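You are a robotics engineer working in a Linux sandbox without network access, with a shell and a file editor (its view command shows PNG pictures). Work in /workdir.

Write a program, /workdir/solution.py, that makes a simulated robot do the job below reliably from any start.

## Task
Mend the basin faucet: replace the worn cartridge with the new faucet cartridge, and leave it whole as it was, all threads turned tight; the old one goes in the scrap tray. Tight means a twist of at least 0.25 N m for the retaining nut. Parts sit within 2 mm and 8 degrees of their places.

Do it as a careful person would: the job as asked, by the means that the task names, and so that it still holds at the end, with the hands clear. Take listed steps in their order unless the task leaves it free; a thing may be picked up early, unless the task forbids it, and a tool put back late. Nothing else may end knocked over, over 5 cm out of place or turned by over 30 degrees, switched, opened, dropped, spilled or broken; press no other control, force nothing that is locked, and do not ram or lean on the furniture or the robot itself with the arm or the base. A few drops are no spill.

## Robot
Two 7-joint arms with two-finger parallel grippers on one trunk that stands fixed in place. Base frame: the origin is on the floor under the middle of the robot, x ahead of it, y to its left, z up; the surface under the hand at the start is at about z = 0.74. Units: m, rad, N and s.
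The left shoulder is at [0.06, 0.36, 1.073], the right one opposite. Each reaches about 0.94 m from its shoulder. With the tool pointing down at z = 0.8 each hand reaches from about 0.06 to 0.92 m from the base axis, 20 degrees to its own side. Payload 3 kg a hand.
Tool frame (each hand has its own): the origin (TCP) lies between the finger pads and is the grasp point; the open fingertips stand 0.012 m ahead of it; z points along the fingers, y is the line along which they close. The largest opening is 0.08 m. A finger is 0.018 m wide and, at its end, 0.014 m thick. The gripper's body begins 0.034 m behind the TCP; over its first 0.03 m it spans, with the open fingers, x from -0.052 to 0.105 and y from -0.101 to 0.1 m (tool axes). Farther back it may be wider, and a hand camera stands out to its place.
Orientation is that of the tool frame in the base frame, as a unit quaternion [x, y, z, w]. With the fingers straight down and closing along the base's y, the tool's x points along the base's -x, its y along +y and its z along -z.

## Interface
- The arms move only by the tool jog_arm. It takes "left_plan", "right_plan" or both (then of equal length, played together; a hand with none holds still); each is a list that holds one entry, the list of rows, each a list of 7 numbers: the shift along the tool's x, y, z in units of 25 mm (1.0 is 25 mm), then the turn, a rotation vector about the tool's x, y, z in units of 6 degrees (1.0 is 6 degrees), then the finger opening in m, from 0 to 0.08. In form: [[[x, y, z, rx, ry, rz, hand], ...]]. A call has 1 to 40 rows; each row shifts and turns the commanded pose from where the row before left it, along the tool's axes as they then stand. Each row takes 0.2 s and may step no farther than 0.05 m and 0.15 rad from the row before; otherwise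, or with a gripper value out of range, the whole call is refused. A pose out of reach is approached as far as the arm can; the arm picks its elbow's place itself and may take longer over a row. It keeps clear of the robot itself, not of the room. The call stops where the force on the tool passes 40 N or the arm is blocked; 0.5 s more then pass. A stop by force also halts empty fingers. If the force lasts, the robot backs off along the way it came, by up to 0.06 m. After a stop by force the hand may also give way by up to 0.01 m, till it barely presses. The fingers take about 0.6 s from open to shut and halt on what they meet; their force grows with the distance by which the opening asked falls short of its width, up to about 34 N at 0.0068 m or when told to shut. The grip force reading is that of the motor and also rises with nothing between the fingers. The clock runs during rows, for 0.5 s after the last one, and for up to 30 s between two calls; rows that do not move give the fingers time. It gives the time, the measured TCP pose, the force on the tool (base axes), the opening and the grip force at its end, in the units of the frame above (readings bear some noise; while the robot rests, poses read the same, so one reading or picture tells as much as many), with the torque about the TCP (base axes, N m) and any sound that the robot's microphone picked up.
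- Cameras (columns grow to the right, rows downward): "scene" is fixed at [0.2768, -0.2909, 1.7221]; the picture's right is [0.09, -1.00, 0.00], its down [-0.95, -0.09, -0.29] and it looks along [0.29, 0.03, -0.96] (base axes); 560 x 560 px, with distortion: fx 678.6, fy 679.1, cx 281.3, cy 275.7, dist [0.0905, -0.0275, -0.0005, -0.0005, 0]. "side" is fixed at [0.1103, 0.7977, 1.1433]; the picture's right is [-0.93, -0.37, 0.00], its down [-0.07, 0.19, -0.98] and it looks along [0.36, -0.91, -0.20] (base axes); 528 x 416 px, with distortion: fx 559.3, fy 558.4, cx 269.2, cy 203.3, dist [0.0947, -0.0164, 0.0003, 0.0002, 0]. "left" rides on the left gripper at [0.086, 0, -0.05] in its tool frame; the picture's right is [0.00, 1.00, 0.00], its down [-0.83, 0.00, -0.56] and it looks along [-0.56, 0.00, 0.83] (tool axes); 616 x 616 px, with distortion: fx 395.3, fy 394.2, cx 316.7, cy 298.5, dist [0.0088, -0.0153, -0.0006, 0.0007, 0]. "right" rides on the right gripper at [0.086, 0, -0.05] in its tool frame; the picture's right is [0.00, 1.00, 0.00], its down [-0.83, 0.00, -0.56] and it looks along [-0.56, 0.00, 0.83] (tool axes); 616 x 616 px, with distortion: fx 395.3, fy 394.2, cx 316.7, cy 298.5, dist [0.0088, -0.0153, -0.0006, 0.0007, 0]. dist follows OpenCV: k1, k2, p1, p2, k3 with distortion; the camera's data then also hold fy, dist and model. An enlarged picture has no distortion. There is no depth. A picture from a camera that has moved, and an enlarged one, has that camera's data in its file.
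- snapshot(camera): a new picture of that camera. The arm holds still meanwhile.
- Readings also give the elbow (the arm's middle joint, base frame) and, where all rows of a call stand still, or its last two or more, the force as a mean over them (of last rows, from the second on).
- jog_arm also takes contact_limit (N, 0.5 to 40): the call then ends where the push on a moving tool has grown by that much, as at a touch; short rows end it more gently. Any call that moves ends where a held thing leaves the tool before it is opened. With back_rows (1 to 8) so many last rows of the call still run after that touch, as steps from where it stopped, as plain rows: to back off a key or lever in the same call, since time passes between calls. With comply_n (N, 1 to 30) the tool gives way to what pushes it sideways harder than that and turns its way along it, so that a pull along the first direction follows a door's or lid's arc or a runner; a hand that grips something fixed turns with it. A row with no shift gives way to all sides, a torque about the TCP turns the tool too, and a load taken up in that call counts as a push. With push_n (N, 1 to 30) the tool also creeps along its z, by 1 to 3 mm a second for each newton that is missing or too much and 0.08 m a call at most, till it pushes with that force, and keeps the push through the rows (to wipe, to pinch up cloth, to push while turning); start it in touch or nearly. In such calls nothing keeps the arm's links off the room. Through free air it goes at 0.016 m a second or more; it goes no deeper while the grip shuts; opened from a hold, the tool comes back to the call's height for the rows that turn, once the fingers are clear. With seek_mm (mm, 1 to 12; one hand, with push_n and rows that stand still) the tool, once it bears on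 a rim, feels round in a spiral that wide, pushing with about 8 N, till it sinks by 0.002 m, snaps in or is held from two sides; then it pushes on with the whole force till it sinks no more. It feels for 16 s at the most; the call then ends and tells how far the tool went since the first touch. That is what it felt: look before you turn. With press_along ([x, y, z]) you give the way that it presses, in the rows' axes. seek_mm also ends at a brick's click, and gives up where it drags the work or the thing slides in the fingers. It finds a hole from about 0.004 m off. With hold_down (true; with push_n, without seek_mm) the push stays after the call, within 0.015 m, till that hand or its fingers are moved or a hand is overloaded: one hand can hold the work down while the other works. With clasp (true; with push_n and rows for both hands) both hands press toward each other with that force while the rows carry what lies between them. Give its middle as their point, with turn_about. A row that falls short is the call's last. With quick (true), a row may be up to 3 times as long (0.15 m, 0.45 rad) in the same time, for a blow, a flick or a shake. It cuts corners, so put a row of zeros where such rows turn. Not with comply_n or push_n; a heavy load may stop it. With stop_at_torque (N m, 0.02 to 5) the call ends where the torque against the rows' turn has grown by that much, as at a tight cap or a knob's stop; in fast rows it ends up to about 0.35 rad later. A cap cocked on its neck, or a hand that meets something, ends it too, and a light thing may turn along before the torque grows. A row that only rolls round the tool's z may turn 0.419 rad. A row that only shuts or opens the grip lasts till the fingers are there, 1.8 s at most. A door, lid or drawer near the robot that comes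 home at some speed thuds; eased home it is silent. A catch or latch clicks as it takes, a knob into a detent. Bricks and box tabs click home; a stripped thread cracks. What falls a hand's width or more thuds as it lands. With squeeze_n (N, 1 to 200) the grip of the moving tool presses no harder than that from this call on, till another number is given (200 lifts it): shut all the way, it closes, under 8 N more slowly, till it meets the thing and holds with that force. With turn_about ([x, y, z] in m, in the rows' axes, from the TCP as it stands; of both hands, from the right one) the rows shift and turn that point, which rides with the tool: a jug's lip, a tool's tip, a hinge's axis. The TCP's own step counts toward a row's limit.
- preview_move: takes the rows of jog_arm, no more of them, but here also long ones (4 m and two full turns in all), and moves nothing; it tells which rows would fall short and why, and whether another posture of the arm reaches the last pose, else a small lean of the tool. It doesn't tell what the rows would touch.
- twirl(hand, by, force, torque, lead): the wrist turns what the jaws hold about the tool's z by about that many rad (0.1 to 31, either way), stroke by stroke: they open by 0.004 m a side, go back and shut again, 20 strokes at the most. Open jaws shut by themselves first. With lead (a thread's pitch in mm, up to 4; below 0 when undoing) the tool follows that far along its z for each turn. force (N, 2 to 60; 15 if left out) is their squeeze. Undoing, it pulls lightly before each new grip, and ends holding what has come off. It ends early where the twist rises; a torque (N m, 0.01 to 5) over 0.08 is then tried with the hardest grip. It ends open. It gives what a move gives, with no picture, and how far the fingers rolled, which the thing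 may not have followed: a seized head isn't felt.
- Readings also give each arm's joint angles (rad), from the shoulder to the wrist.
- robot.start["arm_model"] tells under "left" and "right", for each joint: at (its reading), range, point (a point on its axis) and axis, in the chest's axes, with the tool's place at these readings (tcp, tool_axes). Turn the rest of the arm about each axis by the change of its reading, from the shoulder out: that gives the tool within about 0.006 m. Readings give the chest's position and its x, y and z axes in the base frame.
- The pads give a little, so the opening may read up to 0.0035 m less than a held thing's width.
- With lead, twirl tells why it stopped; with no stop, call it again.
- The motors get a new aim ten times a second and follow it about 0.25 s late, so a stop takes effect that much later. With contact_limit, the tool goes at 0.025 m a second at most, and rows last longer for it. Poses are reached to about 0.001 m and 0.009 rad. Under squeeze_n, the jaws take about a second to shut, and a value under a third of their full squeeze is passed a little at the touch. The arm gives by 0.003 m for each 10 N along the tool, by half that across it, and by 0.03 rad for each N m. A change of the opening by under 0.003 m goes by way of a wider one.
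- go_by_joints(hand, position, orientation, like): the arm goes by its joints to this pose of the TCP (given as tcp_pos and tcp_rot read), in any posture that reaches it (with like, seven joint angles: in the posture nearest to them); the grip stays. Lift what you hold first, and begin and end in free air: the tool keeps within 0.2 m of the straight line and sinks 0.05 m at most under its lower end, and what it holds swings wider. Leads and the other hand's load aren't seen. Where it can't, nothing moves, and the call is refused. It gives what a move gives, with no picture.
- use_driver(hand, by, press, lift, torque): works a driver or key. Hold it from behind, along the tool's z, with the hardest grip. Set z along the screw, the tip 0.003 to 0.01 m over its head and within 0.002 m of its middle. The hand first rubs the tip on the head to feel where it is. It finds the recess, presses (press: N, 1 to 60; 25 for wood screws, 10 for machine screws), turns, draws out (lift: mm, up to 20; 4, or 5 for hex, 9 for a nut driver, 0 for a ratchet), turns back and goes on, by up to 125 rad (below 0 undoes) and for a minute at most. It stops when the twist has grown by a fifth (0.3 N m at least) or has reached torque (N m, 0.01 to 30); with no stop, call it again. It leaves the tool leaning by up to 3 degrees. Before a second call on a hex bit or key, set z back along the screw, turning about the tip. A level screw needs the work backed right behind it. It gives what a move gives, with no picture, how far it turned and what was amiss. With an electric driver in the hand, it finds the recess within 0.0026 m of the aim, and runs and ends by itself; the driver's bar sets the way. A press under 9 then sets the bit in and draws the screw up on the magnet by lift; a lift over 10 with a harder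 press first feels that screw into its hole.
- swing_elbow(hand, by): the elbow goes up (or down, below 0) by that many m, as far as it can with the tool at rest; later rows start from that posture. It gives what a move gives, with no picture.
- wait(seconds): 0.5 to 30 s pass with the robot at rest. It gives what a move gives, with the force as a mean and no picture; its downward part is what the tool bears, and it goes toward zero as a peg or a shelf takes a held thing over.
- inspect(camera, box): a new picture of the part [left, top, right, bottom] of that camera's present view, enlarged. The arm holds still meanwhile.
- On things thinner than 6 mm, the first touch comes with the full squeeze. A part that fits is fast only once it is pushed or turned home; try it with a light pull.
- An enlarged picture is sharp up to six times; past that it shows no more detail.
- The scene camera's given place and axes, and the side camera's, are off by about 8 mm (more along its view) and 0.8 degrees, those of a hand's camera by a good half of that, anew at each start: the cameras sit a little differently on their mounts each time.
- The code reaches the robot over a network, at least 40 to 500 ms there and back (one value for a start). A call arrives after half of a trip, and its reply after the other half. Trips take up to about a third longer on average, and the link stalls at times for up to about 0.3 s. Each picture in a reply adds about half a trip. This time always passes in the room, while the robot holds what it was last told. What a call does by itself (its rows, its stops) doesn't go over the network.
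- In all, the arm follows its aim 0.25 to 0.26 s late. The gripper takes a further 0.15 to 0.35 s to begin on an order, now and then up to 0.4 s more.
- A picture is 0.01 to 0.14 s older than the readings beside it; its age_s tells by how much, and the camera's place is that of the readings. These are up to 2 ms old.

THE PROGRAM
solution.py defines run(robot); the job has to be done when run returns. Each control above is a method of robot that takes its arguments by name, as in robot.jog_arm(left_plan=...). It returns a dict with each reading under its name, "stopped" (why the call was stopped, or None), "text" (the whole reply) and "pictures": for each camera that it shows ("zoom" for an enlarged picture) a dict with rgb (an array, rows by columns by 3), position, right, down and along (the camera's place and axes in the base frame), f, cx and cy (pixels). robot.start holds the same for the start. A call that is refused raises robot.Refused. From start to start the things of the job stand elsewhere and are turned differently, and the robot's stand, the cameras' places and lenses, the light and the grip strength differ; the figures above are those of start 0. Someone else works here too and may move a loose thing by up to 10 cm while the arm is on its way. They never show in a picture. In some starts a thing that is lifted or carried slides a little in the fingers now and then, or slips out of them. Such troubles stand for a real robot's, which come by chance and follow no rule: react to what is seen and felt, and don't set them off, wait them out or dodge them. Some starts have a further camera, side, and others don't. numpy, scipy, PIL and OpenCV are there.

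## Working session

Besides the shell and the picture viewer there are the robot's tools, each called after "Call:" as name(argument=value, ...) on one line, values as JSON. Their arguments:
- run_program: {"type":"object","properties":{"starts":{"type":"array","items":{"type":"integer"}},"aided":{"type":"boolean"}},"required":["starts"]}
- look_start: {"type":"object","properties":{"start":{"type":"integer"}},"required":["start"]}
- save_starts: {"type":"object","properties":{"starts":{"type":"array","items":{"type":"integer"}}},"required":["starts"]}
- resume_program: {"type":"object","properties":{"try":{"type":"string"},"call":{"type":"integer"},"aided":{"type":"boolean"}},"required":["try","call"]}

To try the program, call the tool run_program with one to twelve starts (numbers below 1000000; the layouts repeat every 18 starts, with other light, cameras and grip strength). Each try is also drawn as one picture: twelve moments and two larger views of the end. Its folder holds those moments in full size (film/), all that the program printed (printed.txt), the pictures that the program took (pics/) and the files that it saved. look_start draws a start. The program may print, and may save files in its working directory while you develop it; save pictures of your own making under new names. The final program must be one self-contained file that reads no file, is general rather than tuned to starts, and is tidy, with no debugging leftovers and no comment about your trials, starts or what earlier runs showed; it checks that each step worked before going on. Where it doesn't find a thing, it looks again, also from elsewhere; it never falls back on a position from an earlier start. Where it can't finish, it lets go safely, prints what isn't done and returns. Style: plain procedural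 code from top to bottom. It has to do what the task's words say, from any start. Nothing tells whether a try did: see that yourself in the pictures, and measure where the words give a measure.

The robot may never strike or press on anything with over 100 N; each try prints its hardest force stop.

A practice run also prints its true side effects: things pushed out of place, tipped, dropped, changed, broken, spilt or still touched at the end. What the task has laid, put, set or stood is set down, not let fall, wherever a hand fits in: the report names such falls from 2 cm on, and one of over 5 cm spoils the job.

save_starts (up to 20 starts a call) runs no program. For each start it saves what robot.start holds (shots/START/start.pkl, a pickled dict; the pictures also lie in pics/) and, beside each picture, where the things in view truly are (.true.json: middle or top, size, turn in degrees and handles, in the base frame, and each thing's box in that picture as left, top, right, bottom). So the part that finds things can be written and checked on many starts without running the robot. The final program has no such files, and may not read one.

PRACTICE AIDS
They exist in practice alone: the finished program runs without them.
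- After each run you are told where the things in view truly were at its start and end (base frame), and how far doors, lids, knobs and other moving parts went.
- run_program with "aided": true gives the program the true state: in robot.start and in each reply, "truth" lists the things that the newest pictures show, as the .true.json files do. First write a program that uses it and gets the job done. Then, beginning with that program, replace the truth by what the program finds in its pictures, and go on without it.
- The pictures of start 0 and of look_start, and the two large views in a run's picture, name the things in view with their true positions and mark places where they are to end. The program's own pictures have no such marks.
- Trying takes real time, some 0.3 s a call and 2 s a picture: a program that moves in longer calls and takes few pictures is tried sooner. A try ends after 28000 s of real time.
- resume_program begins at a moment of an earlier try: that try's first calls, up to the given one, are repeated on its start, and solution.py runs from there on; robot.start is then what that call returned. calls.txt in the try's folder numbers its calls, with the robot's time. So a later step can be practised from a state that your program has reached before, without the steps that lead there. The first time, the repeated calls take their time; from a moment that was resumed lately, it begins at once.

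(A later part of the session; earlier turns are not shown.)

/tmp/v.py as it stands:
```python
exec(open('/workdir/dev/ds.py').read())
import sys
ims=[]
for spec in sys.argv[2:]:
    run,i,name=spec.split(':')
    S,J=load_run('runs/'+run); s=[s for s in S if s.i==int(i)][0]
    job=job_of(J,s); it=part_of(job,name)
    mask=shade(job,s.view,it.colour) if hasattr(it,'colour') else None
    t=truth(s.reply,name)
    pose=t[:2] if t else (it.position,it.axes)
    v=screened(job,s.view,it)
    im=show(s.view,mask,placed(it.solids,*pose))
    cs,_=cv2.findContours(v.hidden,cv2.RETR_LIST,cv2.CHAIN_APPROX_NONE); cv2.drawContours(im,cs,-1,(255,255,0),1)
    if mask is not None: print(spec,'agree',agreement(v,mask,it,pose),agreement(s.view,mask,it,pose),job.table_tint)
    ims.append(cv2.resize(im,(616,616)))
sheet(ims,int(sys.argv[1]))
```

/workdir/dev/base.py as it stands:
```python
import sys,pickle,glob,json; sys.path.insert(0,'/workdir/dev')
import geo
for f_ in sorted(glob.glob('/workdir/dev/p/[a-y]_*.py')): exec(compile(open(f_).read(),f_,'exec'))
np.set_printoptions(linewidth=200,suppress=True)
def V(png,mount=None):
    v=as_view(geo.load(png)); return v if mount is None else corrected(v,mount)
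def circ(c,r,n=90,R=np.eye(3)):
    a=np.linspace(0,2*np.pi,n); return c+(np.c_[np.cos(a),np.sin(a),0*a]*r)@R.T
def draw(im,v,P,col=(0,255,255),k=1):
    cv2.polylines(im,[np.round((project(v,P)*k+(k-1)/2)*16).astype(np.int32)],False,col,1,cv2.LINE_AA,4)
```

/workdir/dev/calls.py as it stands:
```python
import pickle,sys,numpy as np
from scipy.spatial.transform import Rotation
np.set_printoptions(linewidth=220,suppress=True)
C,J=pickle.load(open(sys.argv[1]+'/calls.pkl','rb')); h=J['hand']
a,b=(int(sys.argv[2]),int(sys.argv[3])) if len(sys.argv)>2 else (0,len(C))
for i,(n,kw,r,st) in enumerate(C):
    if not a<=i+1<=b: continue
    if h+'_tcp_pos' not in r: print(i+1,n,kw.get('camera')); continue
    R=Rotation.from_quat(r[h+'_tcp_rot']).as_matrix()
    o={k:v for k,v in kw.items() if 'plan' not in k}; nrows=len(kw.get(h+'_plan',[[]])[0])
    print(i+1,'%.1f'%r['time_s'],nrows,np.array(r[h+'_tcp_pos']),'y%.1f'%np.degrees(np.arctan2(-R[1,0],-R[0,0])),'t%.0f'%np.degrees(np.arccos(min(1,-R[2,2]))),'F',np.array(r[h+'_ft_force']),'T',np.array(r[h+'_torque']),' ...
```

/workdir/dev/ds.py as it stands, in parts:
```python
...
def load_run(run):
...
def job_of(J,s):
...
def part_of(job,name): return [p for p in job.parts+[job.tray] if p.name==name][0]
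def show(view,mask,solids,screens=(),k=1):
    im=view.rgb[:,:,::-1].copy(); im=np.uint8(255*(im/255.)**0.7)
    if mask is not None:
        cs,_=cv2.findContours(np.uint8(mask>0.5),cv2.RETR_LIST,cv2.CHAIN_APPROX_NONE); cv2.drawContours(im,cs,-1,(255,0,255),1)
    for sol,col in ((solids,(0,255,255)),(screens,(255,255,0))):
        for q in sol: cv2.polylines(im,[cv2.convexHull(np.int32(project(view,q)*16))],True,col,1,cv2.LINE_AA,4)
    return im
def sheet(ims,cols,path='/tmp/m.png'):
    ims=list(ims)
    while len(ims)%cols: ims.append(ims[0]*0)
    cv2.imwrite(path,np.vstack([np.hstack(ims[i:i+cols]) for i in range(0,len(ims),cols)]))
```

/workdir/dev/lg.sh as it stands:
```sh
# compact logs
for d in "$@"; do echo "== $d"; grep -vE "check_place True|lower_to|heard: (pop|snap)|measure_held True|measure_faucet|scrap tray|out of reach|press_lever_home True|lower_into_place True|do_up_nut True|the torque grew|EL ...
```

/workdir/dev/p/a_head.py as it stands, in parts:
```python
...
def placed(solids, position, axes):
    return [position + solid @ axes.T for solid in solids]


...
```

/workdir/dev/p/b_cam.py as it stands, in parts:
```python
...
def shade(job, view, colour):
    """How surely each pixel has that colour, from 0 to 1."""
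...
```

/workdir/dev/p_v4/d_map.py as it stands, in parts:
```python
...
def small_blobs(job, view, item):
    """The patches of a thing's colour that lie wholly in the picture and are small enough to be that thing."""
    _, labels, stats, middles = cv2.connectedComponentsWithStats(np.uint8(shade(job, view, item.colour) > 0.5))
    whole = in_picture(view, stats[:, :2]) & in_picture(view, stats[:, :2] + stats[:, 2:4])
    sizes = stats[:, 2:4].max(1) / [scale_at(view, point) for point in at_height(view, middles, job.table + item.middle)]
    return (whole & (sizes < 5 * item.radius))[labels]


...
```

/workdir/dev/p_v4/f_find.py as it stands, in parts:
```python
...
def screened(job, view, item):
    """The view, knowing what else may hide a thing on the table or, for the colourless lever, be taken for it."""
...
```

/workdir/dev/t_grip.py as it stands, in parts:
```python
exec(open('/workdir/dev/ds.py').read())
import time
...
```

```bash
cd /workdir && sh dev/lg.sh runs/039_start210 | cut -c1-140; python3 dev/calls.py runs/039_start210 34 62 | cut -c1-150
```

```text
== runs/039_start210
#31 find new at [114.4 -78.4 0. ] y-19 t0 ERR [0.4 -0. -0.1] y0.1 truetilt 0
#37 set_down [0.072 0.088 0.012] yaw 67 pitch 0
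#39 !! glide Slipped()
#47 find lever at [87.5 17.3 25.7] y57 t176 ERR [35.9 52.4 29.3] y-179.2 truetilt 175
#50 grip yaw 57 pitch 23 way 1 cost 3.99
#61 set_down [0.078 0.18 0.015] yaw 17 pitch 23
#62 measure_held False lever at [38.7 167.7 130.1] y17 t176 inhand [-41.6 -0.2 5.8]
#71 find lever at [40.3 167.8 25.7] y17 t176 ERR [61. 18.3 29.3] y-179.7 truetilt 175
#73 grip yaw -73 pitch 34 way 0 cost 2.45
#83 set_down [0.086 0.161 0.021] yaw -3 pitch -57
#84 measure_held False lever at [88.1 159.8 38.6] y110 t89 inhand [1.1 0.4 1.3]
#99 find lever at [122.4 -331.6 25.7] y-103 t176 ERR [-47.5 530. 24.3] y-97.5 truetilt 91
#102 grip yaw -103 pitch -23 way 0 cost 3.51
#107 take_loose FAILED
#111 find lever at [123.2 -329.4 25.7] y-94 t176 ERR [-48.3 527.8 24.3] y-87.7 truetilt 91
#114 grip yaw 56 pitch 29 way 0 cost 3.59
#119 take_loose FAILED
#123 find lever at [122.4 -331.8 25.7] y-100 t176 ERR [-47.5 530.2 24.3] y-93.7 truetilt 91
#127 grip yaw -100 pitch -17 way 0 cost 3.92
#135 take_loose FAILED
#139 find lever at [123.2 -330.9 25.7] y-119 t176 ERR [-48.3 529.3 24.3] y-113.6 truetilt 91
#144 grip yaw 60 pitch 29 way 0 cost 3.92
#149 take_loose FAILED
#153 find lever at [122.5 -331.5 25.7] y-105 t176 ERR [-47.6 529.9 24.3] y-98.9 truetilt 91
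#154 TEXT ['right hand would fall short: row 1 (row 1: the arm would meet the other arm; short by 0.028 m and 0.436 rad; another p
#155 TEXT ['right hand would fall short: row 1 (row 1: the arm would meet the other arm; short by 0.005 m and 0.087 rad; another p
#157 TEXT ['right hand would fall short: row 1 (row 1: the arm would meet the other arm; short by 0.029 m and 0.454 rad; another p
#159 TEXT ['right hand would fall short: row 1 (row 1: the arm would meet the other arm; short by 0.006 m and 0.105 rad; another p
#160 TEXT ['right hand would fall short: row 1 (row 1: the arm would meet the other arm; short by 0.029 m and 0.454 rad; another p
#162 TEXT ['right hand would fall short: row 1 (row 1: the arm would meet the other arm; short by 0.009 m and 0.14 rad; another po
#163 grip yaw -135 pitch -23 way 0 cost 4.13
#171 take_loose FAILED
#175 find lever at [122.2 -331.3 25.7] y-104 t176 ERR [-47.2 529.7 24.3] y-98.1 truetilt 91
#178 TEXT ['right hand would fall short: row 1 (row 1: the arm would meet the other arm; short by 0.009 m and 0.105 rad; another p
#182 grip yaw -104 pitch -23 way 0 cost 4.32
#187 take_loose FAILED
#191 find lever at [123.5 -329.7 25.7] y-94 t176 ERR [-48.5 528.1 24.3] y-87.8 truetilt 91
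#192 TEXT ['right hand would fall short: row 1 (row 1: the arm would meet the other arm; short by 0.156 m and 2.967 rad; another p
#194 TEXT ['right hand would fall short: row 1 (row 1: the arm would meet the other arm; short by 0.153 m and 2.967 rad; another p
#195 TEXT ['right hand would fall short: row 1 (row 1: the arm would meet the other arm; short by 0.156 m and 2.967 rad; another p
#196 TEXT ['right hand would fall short: row 1 (row 1: the arm would meet the other arm; short by 0.149 m and 0.454 rad; another p
#198 TEXT ['right hand would fall short: row 1 (row 1: the arm would meet the other arm; short by 0.142 m and 0.349 rad; another p
#199 grip yaw -124 pitch -17 way 0 cost 4.25
#199 !! glide Refused('it found no way there; nothing moved')
#199 !! take_loose Refused('it found no way there; nothing moved')
#199 !! bring Refused('it found no way there; nothing moved')
#202 END
34 66.9 8 [ 0.5405 -0.3197  0.8694] y0.0 t0 F [0.7 0.5 0.1] T [ 0.01 -0.03 -0.01] w 0.0634 E [ 0.2  -0.36  1.37] {'contact_limit': 5} 
35 68.1 1 [ 0.5404 -0.3201  0.8694] y0.0 t0 F [-0.8 -1.7  0.6] T [ 0.03 -0.03  0.  ] w 0.0419 E [ 0.2  -0.36  1.37]  
36 69.8 6 [ 0.54   -0.3198  0.8953] y0.0 t0 F [-0.4 -0.2 -1.1] T [ 0.01 -0.03  0.01] w 0.0419 E [ 0.18 -0.36  1.38]  
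37 preview_move None
38 86.7 0 [ 0.5399 -0.3199  0.8954] y-0.0 t0 F [-0.4 -0.2 -1.2] T [ 0.03 -0.02  0.03] w 0.0419 E [ 0.17 -0.35  1.38] {'hand': 'right', 'position': [0.
39 92.6 20 [ 0.4981 -0.3722  0.8702] y39.2 t0 F [-0.3  0.3 -1. ] T [ 0.   -0.02  0.01] w 0.0333 E [ 0.17 -0.36  1.38] {'contact_limit': 8} stopped in 
40 93.9 1 [ 0.4979 -0.3721  0.8704] y39.2 t0 F [ 0.3 -0.5  0. ] T [-0.03 -0.01  0.01] w 0.0635 E [ 0.17 -0.36  1.38]  
41 95.6 5 [ 0.4978 -0.3723  0.8904] y39.2 t0 F [-0.2 -0.6 -0.1] T [-0.02  0.03 -0.02] w 0.0635 E [ 0.15 -0.36  1.39] {'contact_limit': 12} 
42 99.4 16 [ 0.5563 -0.3971  0.9229] y-23.5 t20 F [0.3 0.4 0.5] T [ 0.   -0.02  0.05] w 0.0797 E [ 0.21 -0.37  1.36]  
43 snapshot right
44 110.9 7 [ 0.5159 -0.3405  0.9239] y-3.3 t20 F [-0.5  0.6 -0.2] T [ 0.02  0.01 -0.02] w 0.0797 E [ 0.18 -0.36  1.38]  
45 snapshot right
46 snapshot right
47 inspect right
48 preview_move None
49 preview_move None
50 preview_move None
51 125.2 0 [ 0.5154 -0.3413  0.924 ] y-3.3 t20 F [-0.5 -0.4 -0.5] T [-0.03 -0.02  0.01] w 0.0797 E [ 0.18 -0.36  1.38] {'hand': 'right', 'position': [
52 129.2 17 [ 0.3974 -0.4225  0.89  ] y57.2 t23 F [ 0.2 -0.2  0. ] T [0.02 0.03 0.01] w 0.0427 E [ 0.06 -0.38  1.4 ]  
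53 snapshot right
54 130.1 1 [ 0.3973 -0.4225  0.8902] y57.2 t23 F [-0.3 -0.2  0.6] T [-0.03 -0.01 -0.02] w 0.0427 E [ 0.06 -0.38  1.4 ]  
55 136.9 31 [ 0.3983 -0.4215  0.7693] y57.2 t23 F [0.6 0.1 0. ] T [ 0.   -0.04 -0.02] w 0.0427 E [ 0.22 -0.36  1.36] {'contact_limit': 5} 
56 141.1 16 [ 0.4312 -0.3717  0.7549] y57.2 t23 F [1.  0.5 1.1] T [0.03 0.05 0.  ] w 0.0427 E [ 0.25 -0.34  1.34] {'contact_limit': 5} stopped in row 
57 142.3 1 [ 0.431  -0.3717  0.7548] y57.1 t23 F [-0.7  1.   4.2] T [0.05 0.06 0.06] w 0.0218 E [ 0.25 -0.34  1.34]  
58 snapshot right
59 146.3 16 [ 0.3982 -0.4215  0.7686] y56.7 t23 F [-0.4  0.5 -0.7] T [-0.01  0.03 -0.01] w 0.0218 E [ 0.22 -0.36  1.35] {'contact_limit': 12} 
60 147.2 2 [ 0.3984 -0.4213  0.7741] y56.7 t23 F [-0.5 -0.3 -1.5] T [-0.02  0.04 -0.04] w 0.0218 E [ 0.22 -0.36  1.36]  
61 preview_move None
62 172.8 29 [ 0.4621 -0.4994  0.8591] y16.9 t23 F [0.4 0.5 0.1] T [ 0.    0.04 -0.05] w 0.0218 E [ 0.16 -0.38  1.38] {'contact_limit': 8} 
```

View /workdir/runs/039_start210/film.png

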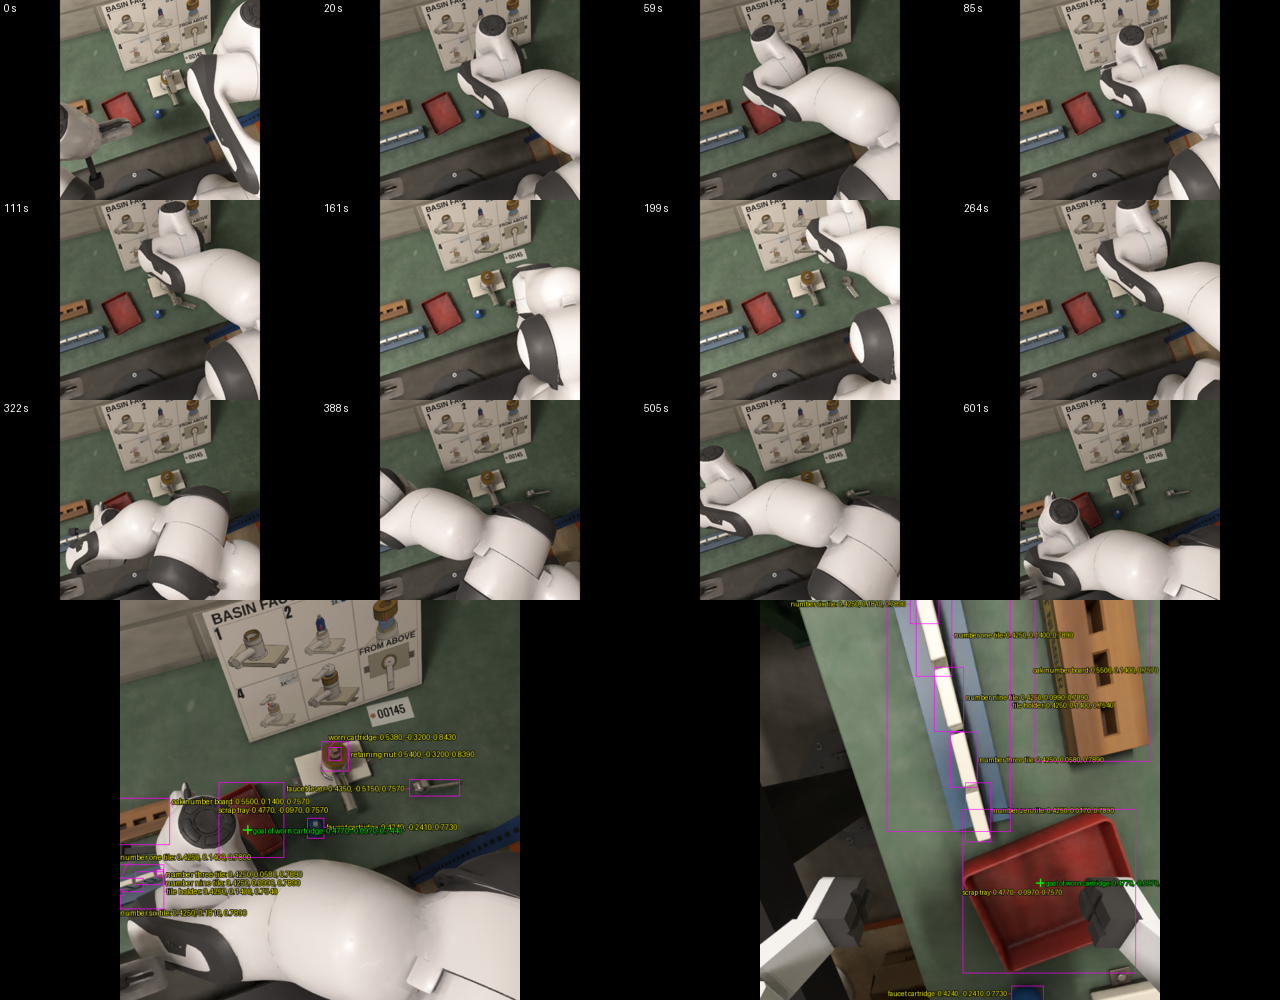

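```bash
cd /workdir && python3 dev/calls.py runs/039_start210 83 100 | cut -c1-110; python3 /tmp/v.py 3 039_start210:89:lever 039_start210:91:lever 039_start210:99:lever 039_start216:52:lever 039_start216:58:lever 039_start216:60:lever 2>&1 | tail -7;  python3 dev/calls.py runs/039_start216 42 62 | cut -c1-100
```

```text
83 preview_move None
84 241.8 29 [ 0.4533 -0.4802  0.7783] y-3.7 t57 F [ 0.3 -0.2 -0.8] T [-0.01  0.01  0.02] w 0.0423 E [ 0.34 -0.
85 244.1 9 [ 0.4537 -0.4807  0.7616] y-3.8 t57 F [ 0.5  0.5 -1.4] T [ 0.   -0.02 -0.02] w 0.0423 E [ 0.35 -0.2
86 245.3 1 [ 0.4536 -0.4806  0.7617] y-3.8 t57 F [-0.7  0.5  0.4] T [ 0.   -0.01  0.  ] w 0.0642 E [ 0.35 -0.2
87 247.2 7 [ 0.4916 -0.4829  0.7854] y-3.9 t57 F [-0.6  0.2 -0.2] T [-0.05 -0.02  0.02] w 0.0642 E [ 0.35 -0.2
88 250.6 14 [ 0.5078 -0.4838  0.923 ] y-3.1 t20 F [-0.9  0.5  1.1] T [ 0.02  0.01 -0.01] w 0.0802 E [ 0.2  -0.
89 snapshot right
90 264.2 13 [ 0.4839 -0.3234  0.9933] y-3.1 t20 F [ 0.   0.2 -0.9] T [-0.02  0.02 -0.03] w 0.0802 E [ 0.12 -0.
91 snapshot right
92 274.0 13 [ 0.5061 -0.4993  0.9236] y-3.1 t20 F [-0.1  0.   0.5] T [0.   0.   0.02] w 0.0802 E [ 0.21 -0.33 
93 snapshot right
94 285.4 18 [ 0.4853 -0.1235  0.9924] y-3.4 t20 F [-0.4  0.1 -0.2] T [-0.03  0.01 -0.01] w 0.0802 E [ 0.15 -0.
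95 snapshot right
96 296.8 11 [0.4817 0.0055 0.9218] y-3.4 t20 F [-0.3  0.  -0.4] T [ 0.01  0.04 -0.01] w 0.0802 E [ 0.17 -0.2  
97 snapshot right
98 snapshot right
99 inspect right
100 preview_move None
039_start210:91:lever agree 0.08369098712446352 0.08369098712446352 [-0.09201175 -0.20455548]
039_start210:99:lever agree 0.0 0.0 [-0.09201175 -0.20455548]
Traceback (most recent call last):
  File "/tmp/v.py", line 6, in <module>
    S,J=load_run('runs/'+run); s=[s for s in S if s.i==int(i)][0]
                                 ~~~~~~~~~~~~~~~~~~~~~~~~~~~~~^^^
IndexError: list index out of range
42 snapshot scene
43 118.8 1 [ 0.59   -0.3806  0.8743] y45.9 t0 F [0.5 0.3 0.3] T [-0.03  0.    0.02] w 0.0335 E [ 0.2
44 120.4 1 [ 0.59   -0.3806  0.8743] y45.9 t0 F [0.1 0.1 0.6] T [-0.01  0.01  0.  ] w 0.0636 E [ 0.2
45 122.5 5 [ 0.5899 -0.3806  0.8948] y45.9 t0 F [ 0.1 -0.6  0.1] T [-0.01  0.04  0.  ] w 0.0636 E [ 
46 125.5 10 [ 0.6259 -0.3281  0.9228] y56.0 t20 F [ 0.  -0.1 -0.7] T [0. 0. 0.] w 0.0794 E [ 0.25 -0
47 snapshot right
48 140.5 9 [ 0.5279 -0.3618  0.9235] y16.0 t20 F [-0.7 -1.   0.7] T [-0.01  0.   -0.01] w 0.0794 E [
49 snapshot right
50 snapshot right
51 inspect right
52 preview_move None
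53 preview_move None
54 156.1 12 [ 0.4714 -0.3791  0.8022] y25.8 t6 F [ 0.  -0.1  0.3] T [-0.03  0.03  0.  ] w 0.0636 E [
55 snapshot right
56 158.1 1 [ 0.4714 -0.3791  0.8022] y25.9 t6 F [0.7 0.  0.3] T [0.02 0.   0.  ] w 0.0636 E [ 0.21 -
57 161.5 11 [ 0.4728 -0.3782  0.7628] y25.8 t6 F [0.6 0.5 1.6] T [0.02 0.05 0.01] w 0.0639 E [ 0.25 
58 163.3 4 [ 0.4715 -0.3778  0.7828] y25.8 t6 F [ 0.2 -0.7 -0.3] T [0.03 0.   0.01] w 0.0636 E [ 0.2
59 166.9 13 [ 0.5312 -0.3615  0.9237] y16.1 t20 F [ 0.3 -0.6  0. ] T [ 0.   -0.01 -0.02] w 0.0797 E 
60 snapshot right
61 snapshot right
62 inspect right
```

```bash
cd /workdir && cat > /tmp/v2.py <<'E'
exec(open('/workdir/dev/ds.py').read())
import sys
ims=[];cache={}
for spec in sys.argv[2:]:
    run,i,name=spec.split(':')
    if run not in cache: cache[run]=load_run('runs/'+run)
    S,J=cache[run]; s=[s for s in S if s.i==int(i)][0]
    job=job_of(J,s); it=part_of(job,name)
    mask=shade(job,s.view,it.colour)
    v=screened(job,s.view,it)
    im=show(s.view,mask,placed(it.solids,it.position,it.axes))
    cs,_=cv2.findContours(v.hidden,cv2.RETR_LIST,cv2.CHAIN_APPROX_NONE); cv2.drawContours(im,cs,-1,(255,255,0),1)
    cv2.putText(im,spec,(5,20),0,0.6,(255,255,255),1)
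    ims.append(cv2.resize(im,(520,520)))
sheet(ims,int(sys.argv[1]))
E
python3 /tmp/v2.py 3 039_start210:89:lever 039_start210:93:lever 039_start210:99:lever 039_start216:49:lever 039_start216:55:lever 039_start216:62:lever
```

```text
(no output)
```

View /tmp/m.png

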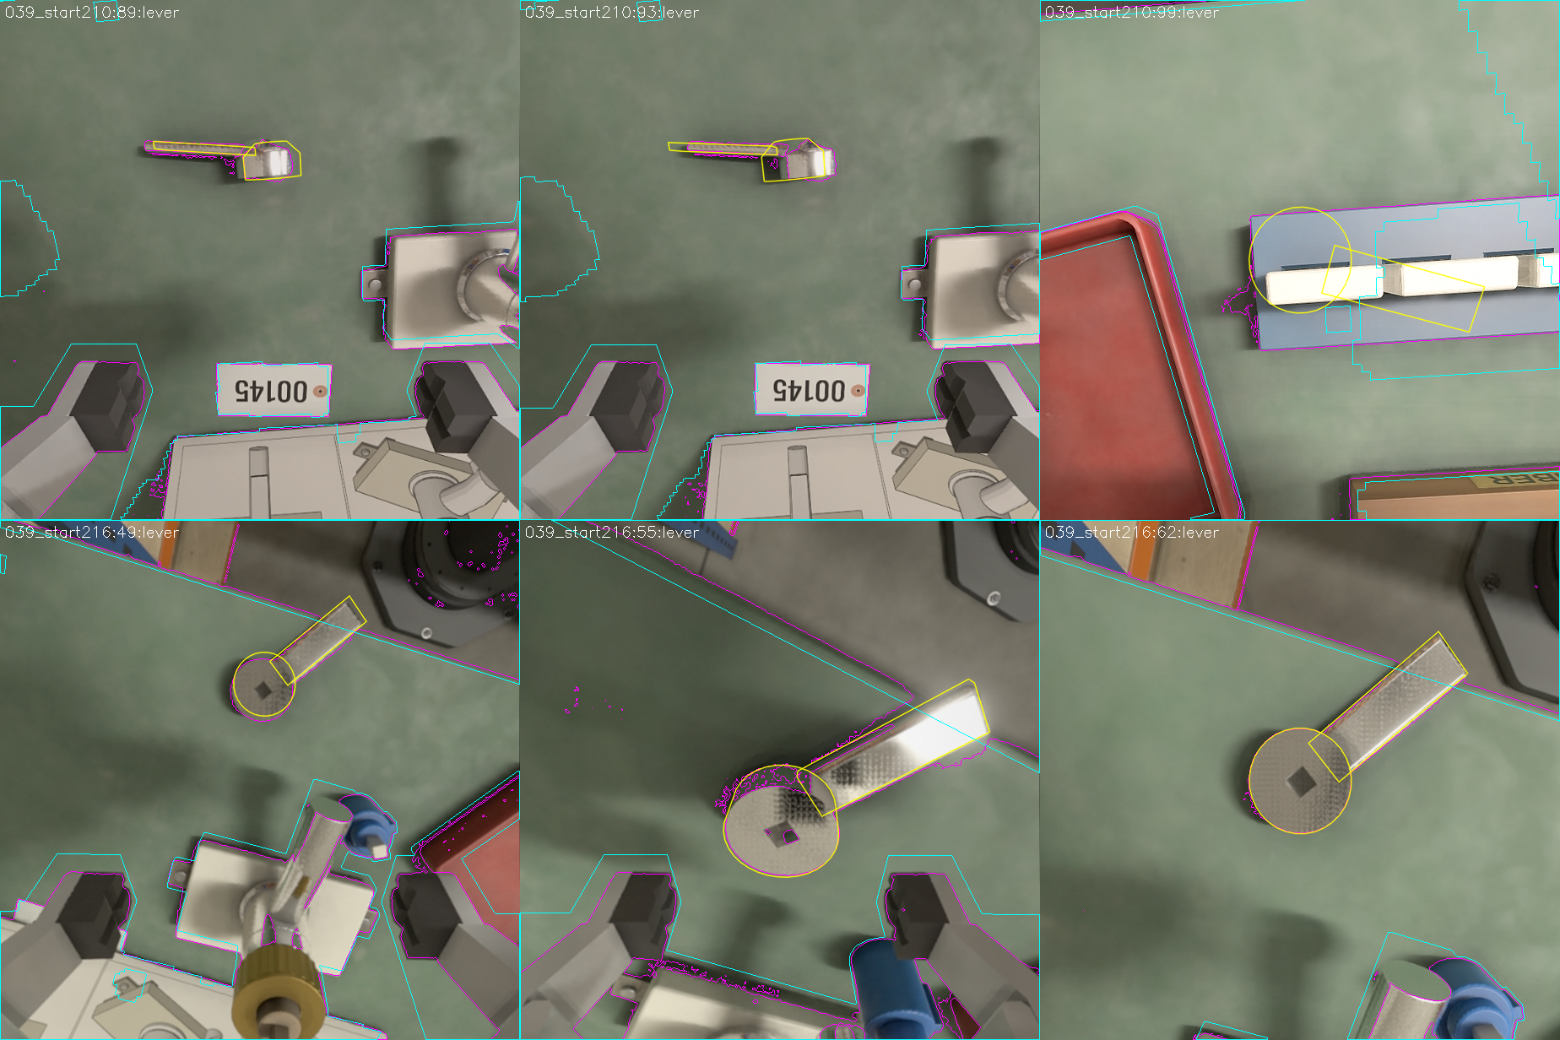

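```bash
cd /workdir && sh dev/lg.sh runs/039_start216 | tail -12; python3 dev/calls.py runs/039_start216 57 57 | cut -c90-400; python3 dev/calls.py runs/039_start212 36 100 | grep -v -E "snapshot|inspect|preview" | cut -c1-118 | sed 's/T \[[^]]*\]//'; cat > /tmp/map_t.py <<'E'
exec(open('/workdir/dev/ds.py').read())
ims=[]
for run in sys.argv[1:]:
    S,J=load_run('runs/'+run); S=[s for s in S if s.cam==J['hand'] and s.kind=='snapshot'][:8]; job=job_of(J,S[-1])
    for s in S[-2:]:
        im=show(s.view,np.float32((shade(job,s.view,'table')>0.5)|(shade(job,s.view,'red')>0.5)|small_blobs(job,s.view,job.new)),[]); ims.append(cv2.resize(im,(480,480)))
    h=cv2.applyColorMap(np.uint8(np.clip(job.heights*1200,0,255)),cv2.COLORMAP_JET); h[job.edge_distance==0]//=2
    ims.append(cv2.resize(h,(480,480),interpolation=cv2.INTER_NEAREST))
sheet(ims,3)
E
python3 /tmp/map_t.py 039_start210 039_start212 039_start213
```

```text
#42 LANDED [220. 24. -4.] yaw 146 tilt 176
#43 !! glide Slipped()
#51 find lever at [167.9 59.5 25.7] y-34 t176 ERR [52.5 -35.2 29.4] y179.8 truetilt 176
#53 grip yaw 26 pitch -6 way 0 cost 3.40
#58 take_loose FAILED
#62 find lever at [168.5 60.1 25.7] y-34 t176 ERR [51.6 -36.2 29.4] y-179.6 truetilt 176
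#64 grip yaw -5 pitch 0 way 0 cost 3.41
#72 set_down [0.169 -0.072 0.02 ] yaw -44 pitch 0
#73 measure_held False lever at [167.7 -71.4 78.1] y-74 t176 inhand [-1.1 -0.2 -5.3]
#115 !! find GiveUp('the lever was not found')
#115 !! bring GiveUp('the lever was not found')
#118 END
9 E [ 0.25 -0.35  1.34] {'contact_limit': 5} stopped in row 11 (right hand): the force on the tool changed by as mu
36 76.3 6 [ 0.5399 -0.3206  0.8953] y-0.0 t0 F [0.3 0.1 0.3]  w 0.0372 E [ 0.18 -0.36  1.38]  sto
37 77.8 1 [ 0.5399 -0.3206  0.8953] y-0.0 t0 F [0.  0.4 0.6]  w 0.0639 E [ 0.18 -0.36  1.38]  
38 79.5 5 [ 0.54   -0.3209  0.916 ] y-0.0 t0 F [ 0.7 -0.4 -0.4]  w 0.0639 E [ 0.16 -0.36  1.38] {
39 82.2 10 [ 0.604  -0.3264  0.9618] y-5.5 t20 F [0.7 0.  0. ]  w 0.0801 E [ 0.24 -0.37  1.35]  
42 86.0 10 [ 0.5089 -0.3216  0.9284] y0.2 t0 F [-0.9  0.  -0.4]  w 0.0801 E [ 0.13 -0.35  1.39]  
46 91.6 10 [ 0.52   -0.3208  0.9015] y0.5 t35 F [-0.2 -0.1  0.3]  w 0.064 E [ 0.17 -0.31  1.38]  
48 92.8 1 [ 0.5202 -0.3212  0.9019] y0.3 t34 F [ 0.4 -0.2 -0.1]  w 0.064 E [ 0.17 -0.31  1.38]  
49 95.3 9 [ 0.52   -0.3212  0.8666] y0.3 t34 F [0.4 0.2 0. ]  w 0.064 E [ 0.21 -0.28  1.35] {'con
50 97.2 1 [ 0.5199 -0.3212  0.8666] y0.1 t34 F [-0.5 -0.5  1. ]  w 0.0418 E [ 0.21 -0.28  1.35]  
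52 98.9 4 [ 0.5202 -0.3212  0.8832] y0.3 t34 F [ 0.1  0.2 -0.8]  w 0.0418 E [ 0.19 -0.29  1.36]  
54 118.5 0 [ 0.5206 -0.3209  0.8829] y0.3 t34 F [ 0.3  0.  -0.7]  w 0.0418 E [ 0.2  -0.23  1.34] 
55 125.5 24 [ 0.4813 -0.3772  0.8633] y42.1 t9 F [-0.4 -0.2 -1.5]  w 0.0418 E [ 0.25 -0.3   1.33]
56 132.2 23 [ 0.4614 -0.404   0.7695] y63.0 t5 F [ 0.  -0.3 -2. ]  w 0.0418 E [ 0.31 -0.29  1.27]
59 135.7 8 [ 0.4599 -0.4045  0.7549] y63.0 t5 F [ 0.   0.  -0.6]  w 0.0418 E [ 0.32 -0.29  1.26] 
60 136.9 1 [ 0.4599 -0.4045  0.7549] y63.0 t5 F [-0.4  0.2  1.2]  w 0.0633 E [ 0.32 -0.29  1.26]  
61 138.9 7 [ 0.4628 -0.401   0.7999] y63.0 t5 F [-1.  -0.9 -0.5]  w 0.0633 E [ 0.3  -0.31  1.29] 
62 142.7 0 [ 0.5557 -0.3848  0.9345] y68.0 t33 F [-0.4 -0.6 -0.6]  w 0.0633 E [ 0.14 -0.43  1.38]
63 143.7 15 [ 0.5521 -0.3852  0.9341] y67.7 t31 F [0.5 0.1 1. ]  w 0.0795 E [ 0.14 -0.43  1.38]  
64 146.2 6 [ 0.551  -0.3814  0.9443] y68.4 t31 F [-0.6  1.  -0.4]  w 0.0795 E [ 0.13 -0.42  1.38]
65 148.1 10 [ 0.5508 -0.3817  0.9455] y68.2 t29 F [-0.5 -0.3 -0.5]  w 0.0795 E [ 0.12 -0.42  1.39] {
66 150.2 0 [ 0.5503 -0.3815  0.9458] y68.3 t29 F [-0.4 -0.6 -0.1]  w 0.0795 E [ 0.13 -0.39  1.39]
67 153.6 14 [ 0.5134 -0.369   0.9229] y34.8 t20 F [ 0.2 -0.4  0.8]  w 0.0795 E [ 0.17 -0.32  1.38
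71 159.6 18 [ 0.507  -0.449   0.8382] y-45.4 t20 F [-0.1  0.3 -0.7]  w 0.0795 E [ 0.25 -0.3   1.3
74 165.5 21 [ 0.4625 -0.4028  0.8048] y62.9 t0 F [ 1.1 -0.6 -0.7]  w 0.0795 E [ 0.21 -0.29  1.36]
77 168.7 0 [ 0.4624 -0.403   0.805 ] y62.8 t0 F [0.8 0.3 0.1]  w 0.0795 E [ 0.21 -0.29  1.36] {'h
78 170.6 26 [ 0.462  -0.4027  0.8919] y63.0 t1 F [ 0.5 -1.2  0.2]  w 0.0756 E [ 0.11 -0.43  1.39]  s
79 172.5 6 [ 0.4618 -0.4032  0.8927] y63.2 t1 F [ 0.6  0.1 -0.5]  w 0.0756 E [ 0.11 -0.42  1.39] 
80 174.9 4 [ 0.4604 -0.4012  0.9058] y63.2 t1 F [-0.6  0.   0.3]  w 0.0756 E [ 0.1  -0.42  1.39] 
81 176.8 0 [ 0.4607 -0.401   0.9062] y63.3 t1 F [-0.1  0.6  0.4]  w 0.0756 E [ 0.1 -0.4  1.4] {'h
82 178.4 25 [ 0.4599 -0.4009  0.9375] y63.0 t1 F [-1.   0.5 -0.5]  w 0.0756 E [ 0.07 -0.43  1.39]
83 180.2 6 [ 0.4597 -0.4008  0.9384] y63.1 t1 F [ 0.3 -0.7  0. ]  w 0.0756 E [ 0.07 -0.42  1.4 ] 
84 183.4 4 [ 0.4589 -0.3999  0.9472] y63.3 t1 F [-0.7 -0.3  0.4]  w 0.0756 E [ 0.06 -0.42  1.4 ] 
85 185.0 0 [ 0.4591 -0.3996  0.9475] y63.3 t1 F [0.1 0.8 0.2]  w 0.0756 E [ 0.06 -0.43  1.39] {'h
86 186.9 15 [ 0.4577 -0.4011  0.9447] y63.2 t1 F [-0.3  0.2  0. ]  w 0.0796 E [ 0.07 -0.42  1.39]
87 189.2 6 [ 0.457  -0.402   0.9507] y63.2 t1 F [-0.4 -0.9  0.3]  w 0.0796 E [ 0.06 -0.42  1.4 ] 
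88 191.8 4 [ 0.456  -0.4009  0.9613] y63.3 t2 F [-0.5 -0.6  0.4]  w 0.0796 E [ 0.05 -0.42  1.4 ] 
89 193.4 0 [ 0.4563 -0.4003  0.9615] y63.3 t2 F [0.1 0.3 0. ]  w 0.0796 E [ 0.05 -0.43  1.39] {'h
90 195.2 15 [ 0.4558 -0.4013  0.9608] y63.3 t2 F [-0.7  0.4 -0.1]  w 0.0796 E [ 0.05 -0.42  1.39]
91 198.6 6 [ 0.4559 -0.4016  0.9642] y63.3 t2 F [-1.3  0.3  0.1]  w 0.0796 E [ 0.05 -0.42  1.39] 
92 201.2 4 [ 0.4546 -0.4008  0.9729] y63.6 t2 F [-0.4  0.   0. ]  w 0.0796 E [ 0.04 -0.42  1.39] 
95 204.7 23 [ 0.4869 -0.3702  0.9731] y21.1 t2 F [-0.5  1.1  0. ]  w 0.0756 E [ 0.08 -0.43  1.39]
96 207.2 6 [ 0.4861 -0.3677  0.9799] y21.7 t3 F [-0.1  0.5  0.7]  w 0.0756 E [ 0.07 -0.42  1.39] 
97 208.6 13 [ 0.4861 -0.367   0.9829] y29.5 t3 F [-1.3  0.4 -0.4]  w 0.0756 E [ 0.07 -0.43  1.39]
98 210.4 0 [ 0.486  -0.3672  0.9827] y29.3 t3 F [0.3 0.2 0.2]  w 0.0756 E [ 0.07 -0.41  1.4 ] {'hand
99 214.6 18 [ 0.5392 -0.3194  0.9112] y-49.4 t0 F [ 0.   0.1 -0.7]  w 0.0756 E [ 0.16 -0.32  1.38
100 215.5 1 [ 0.539  -0.3193  0.9113] y-49.4 t0 F [0.1 0.  0. ]  w 0.0756 E [ 0.16 -0.33  1.38]  
```

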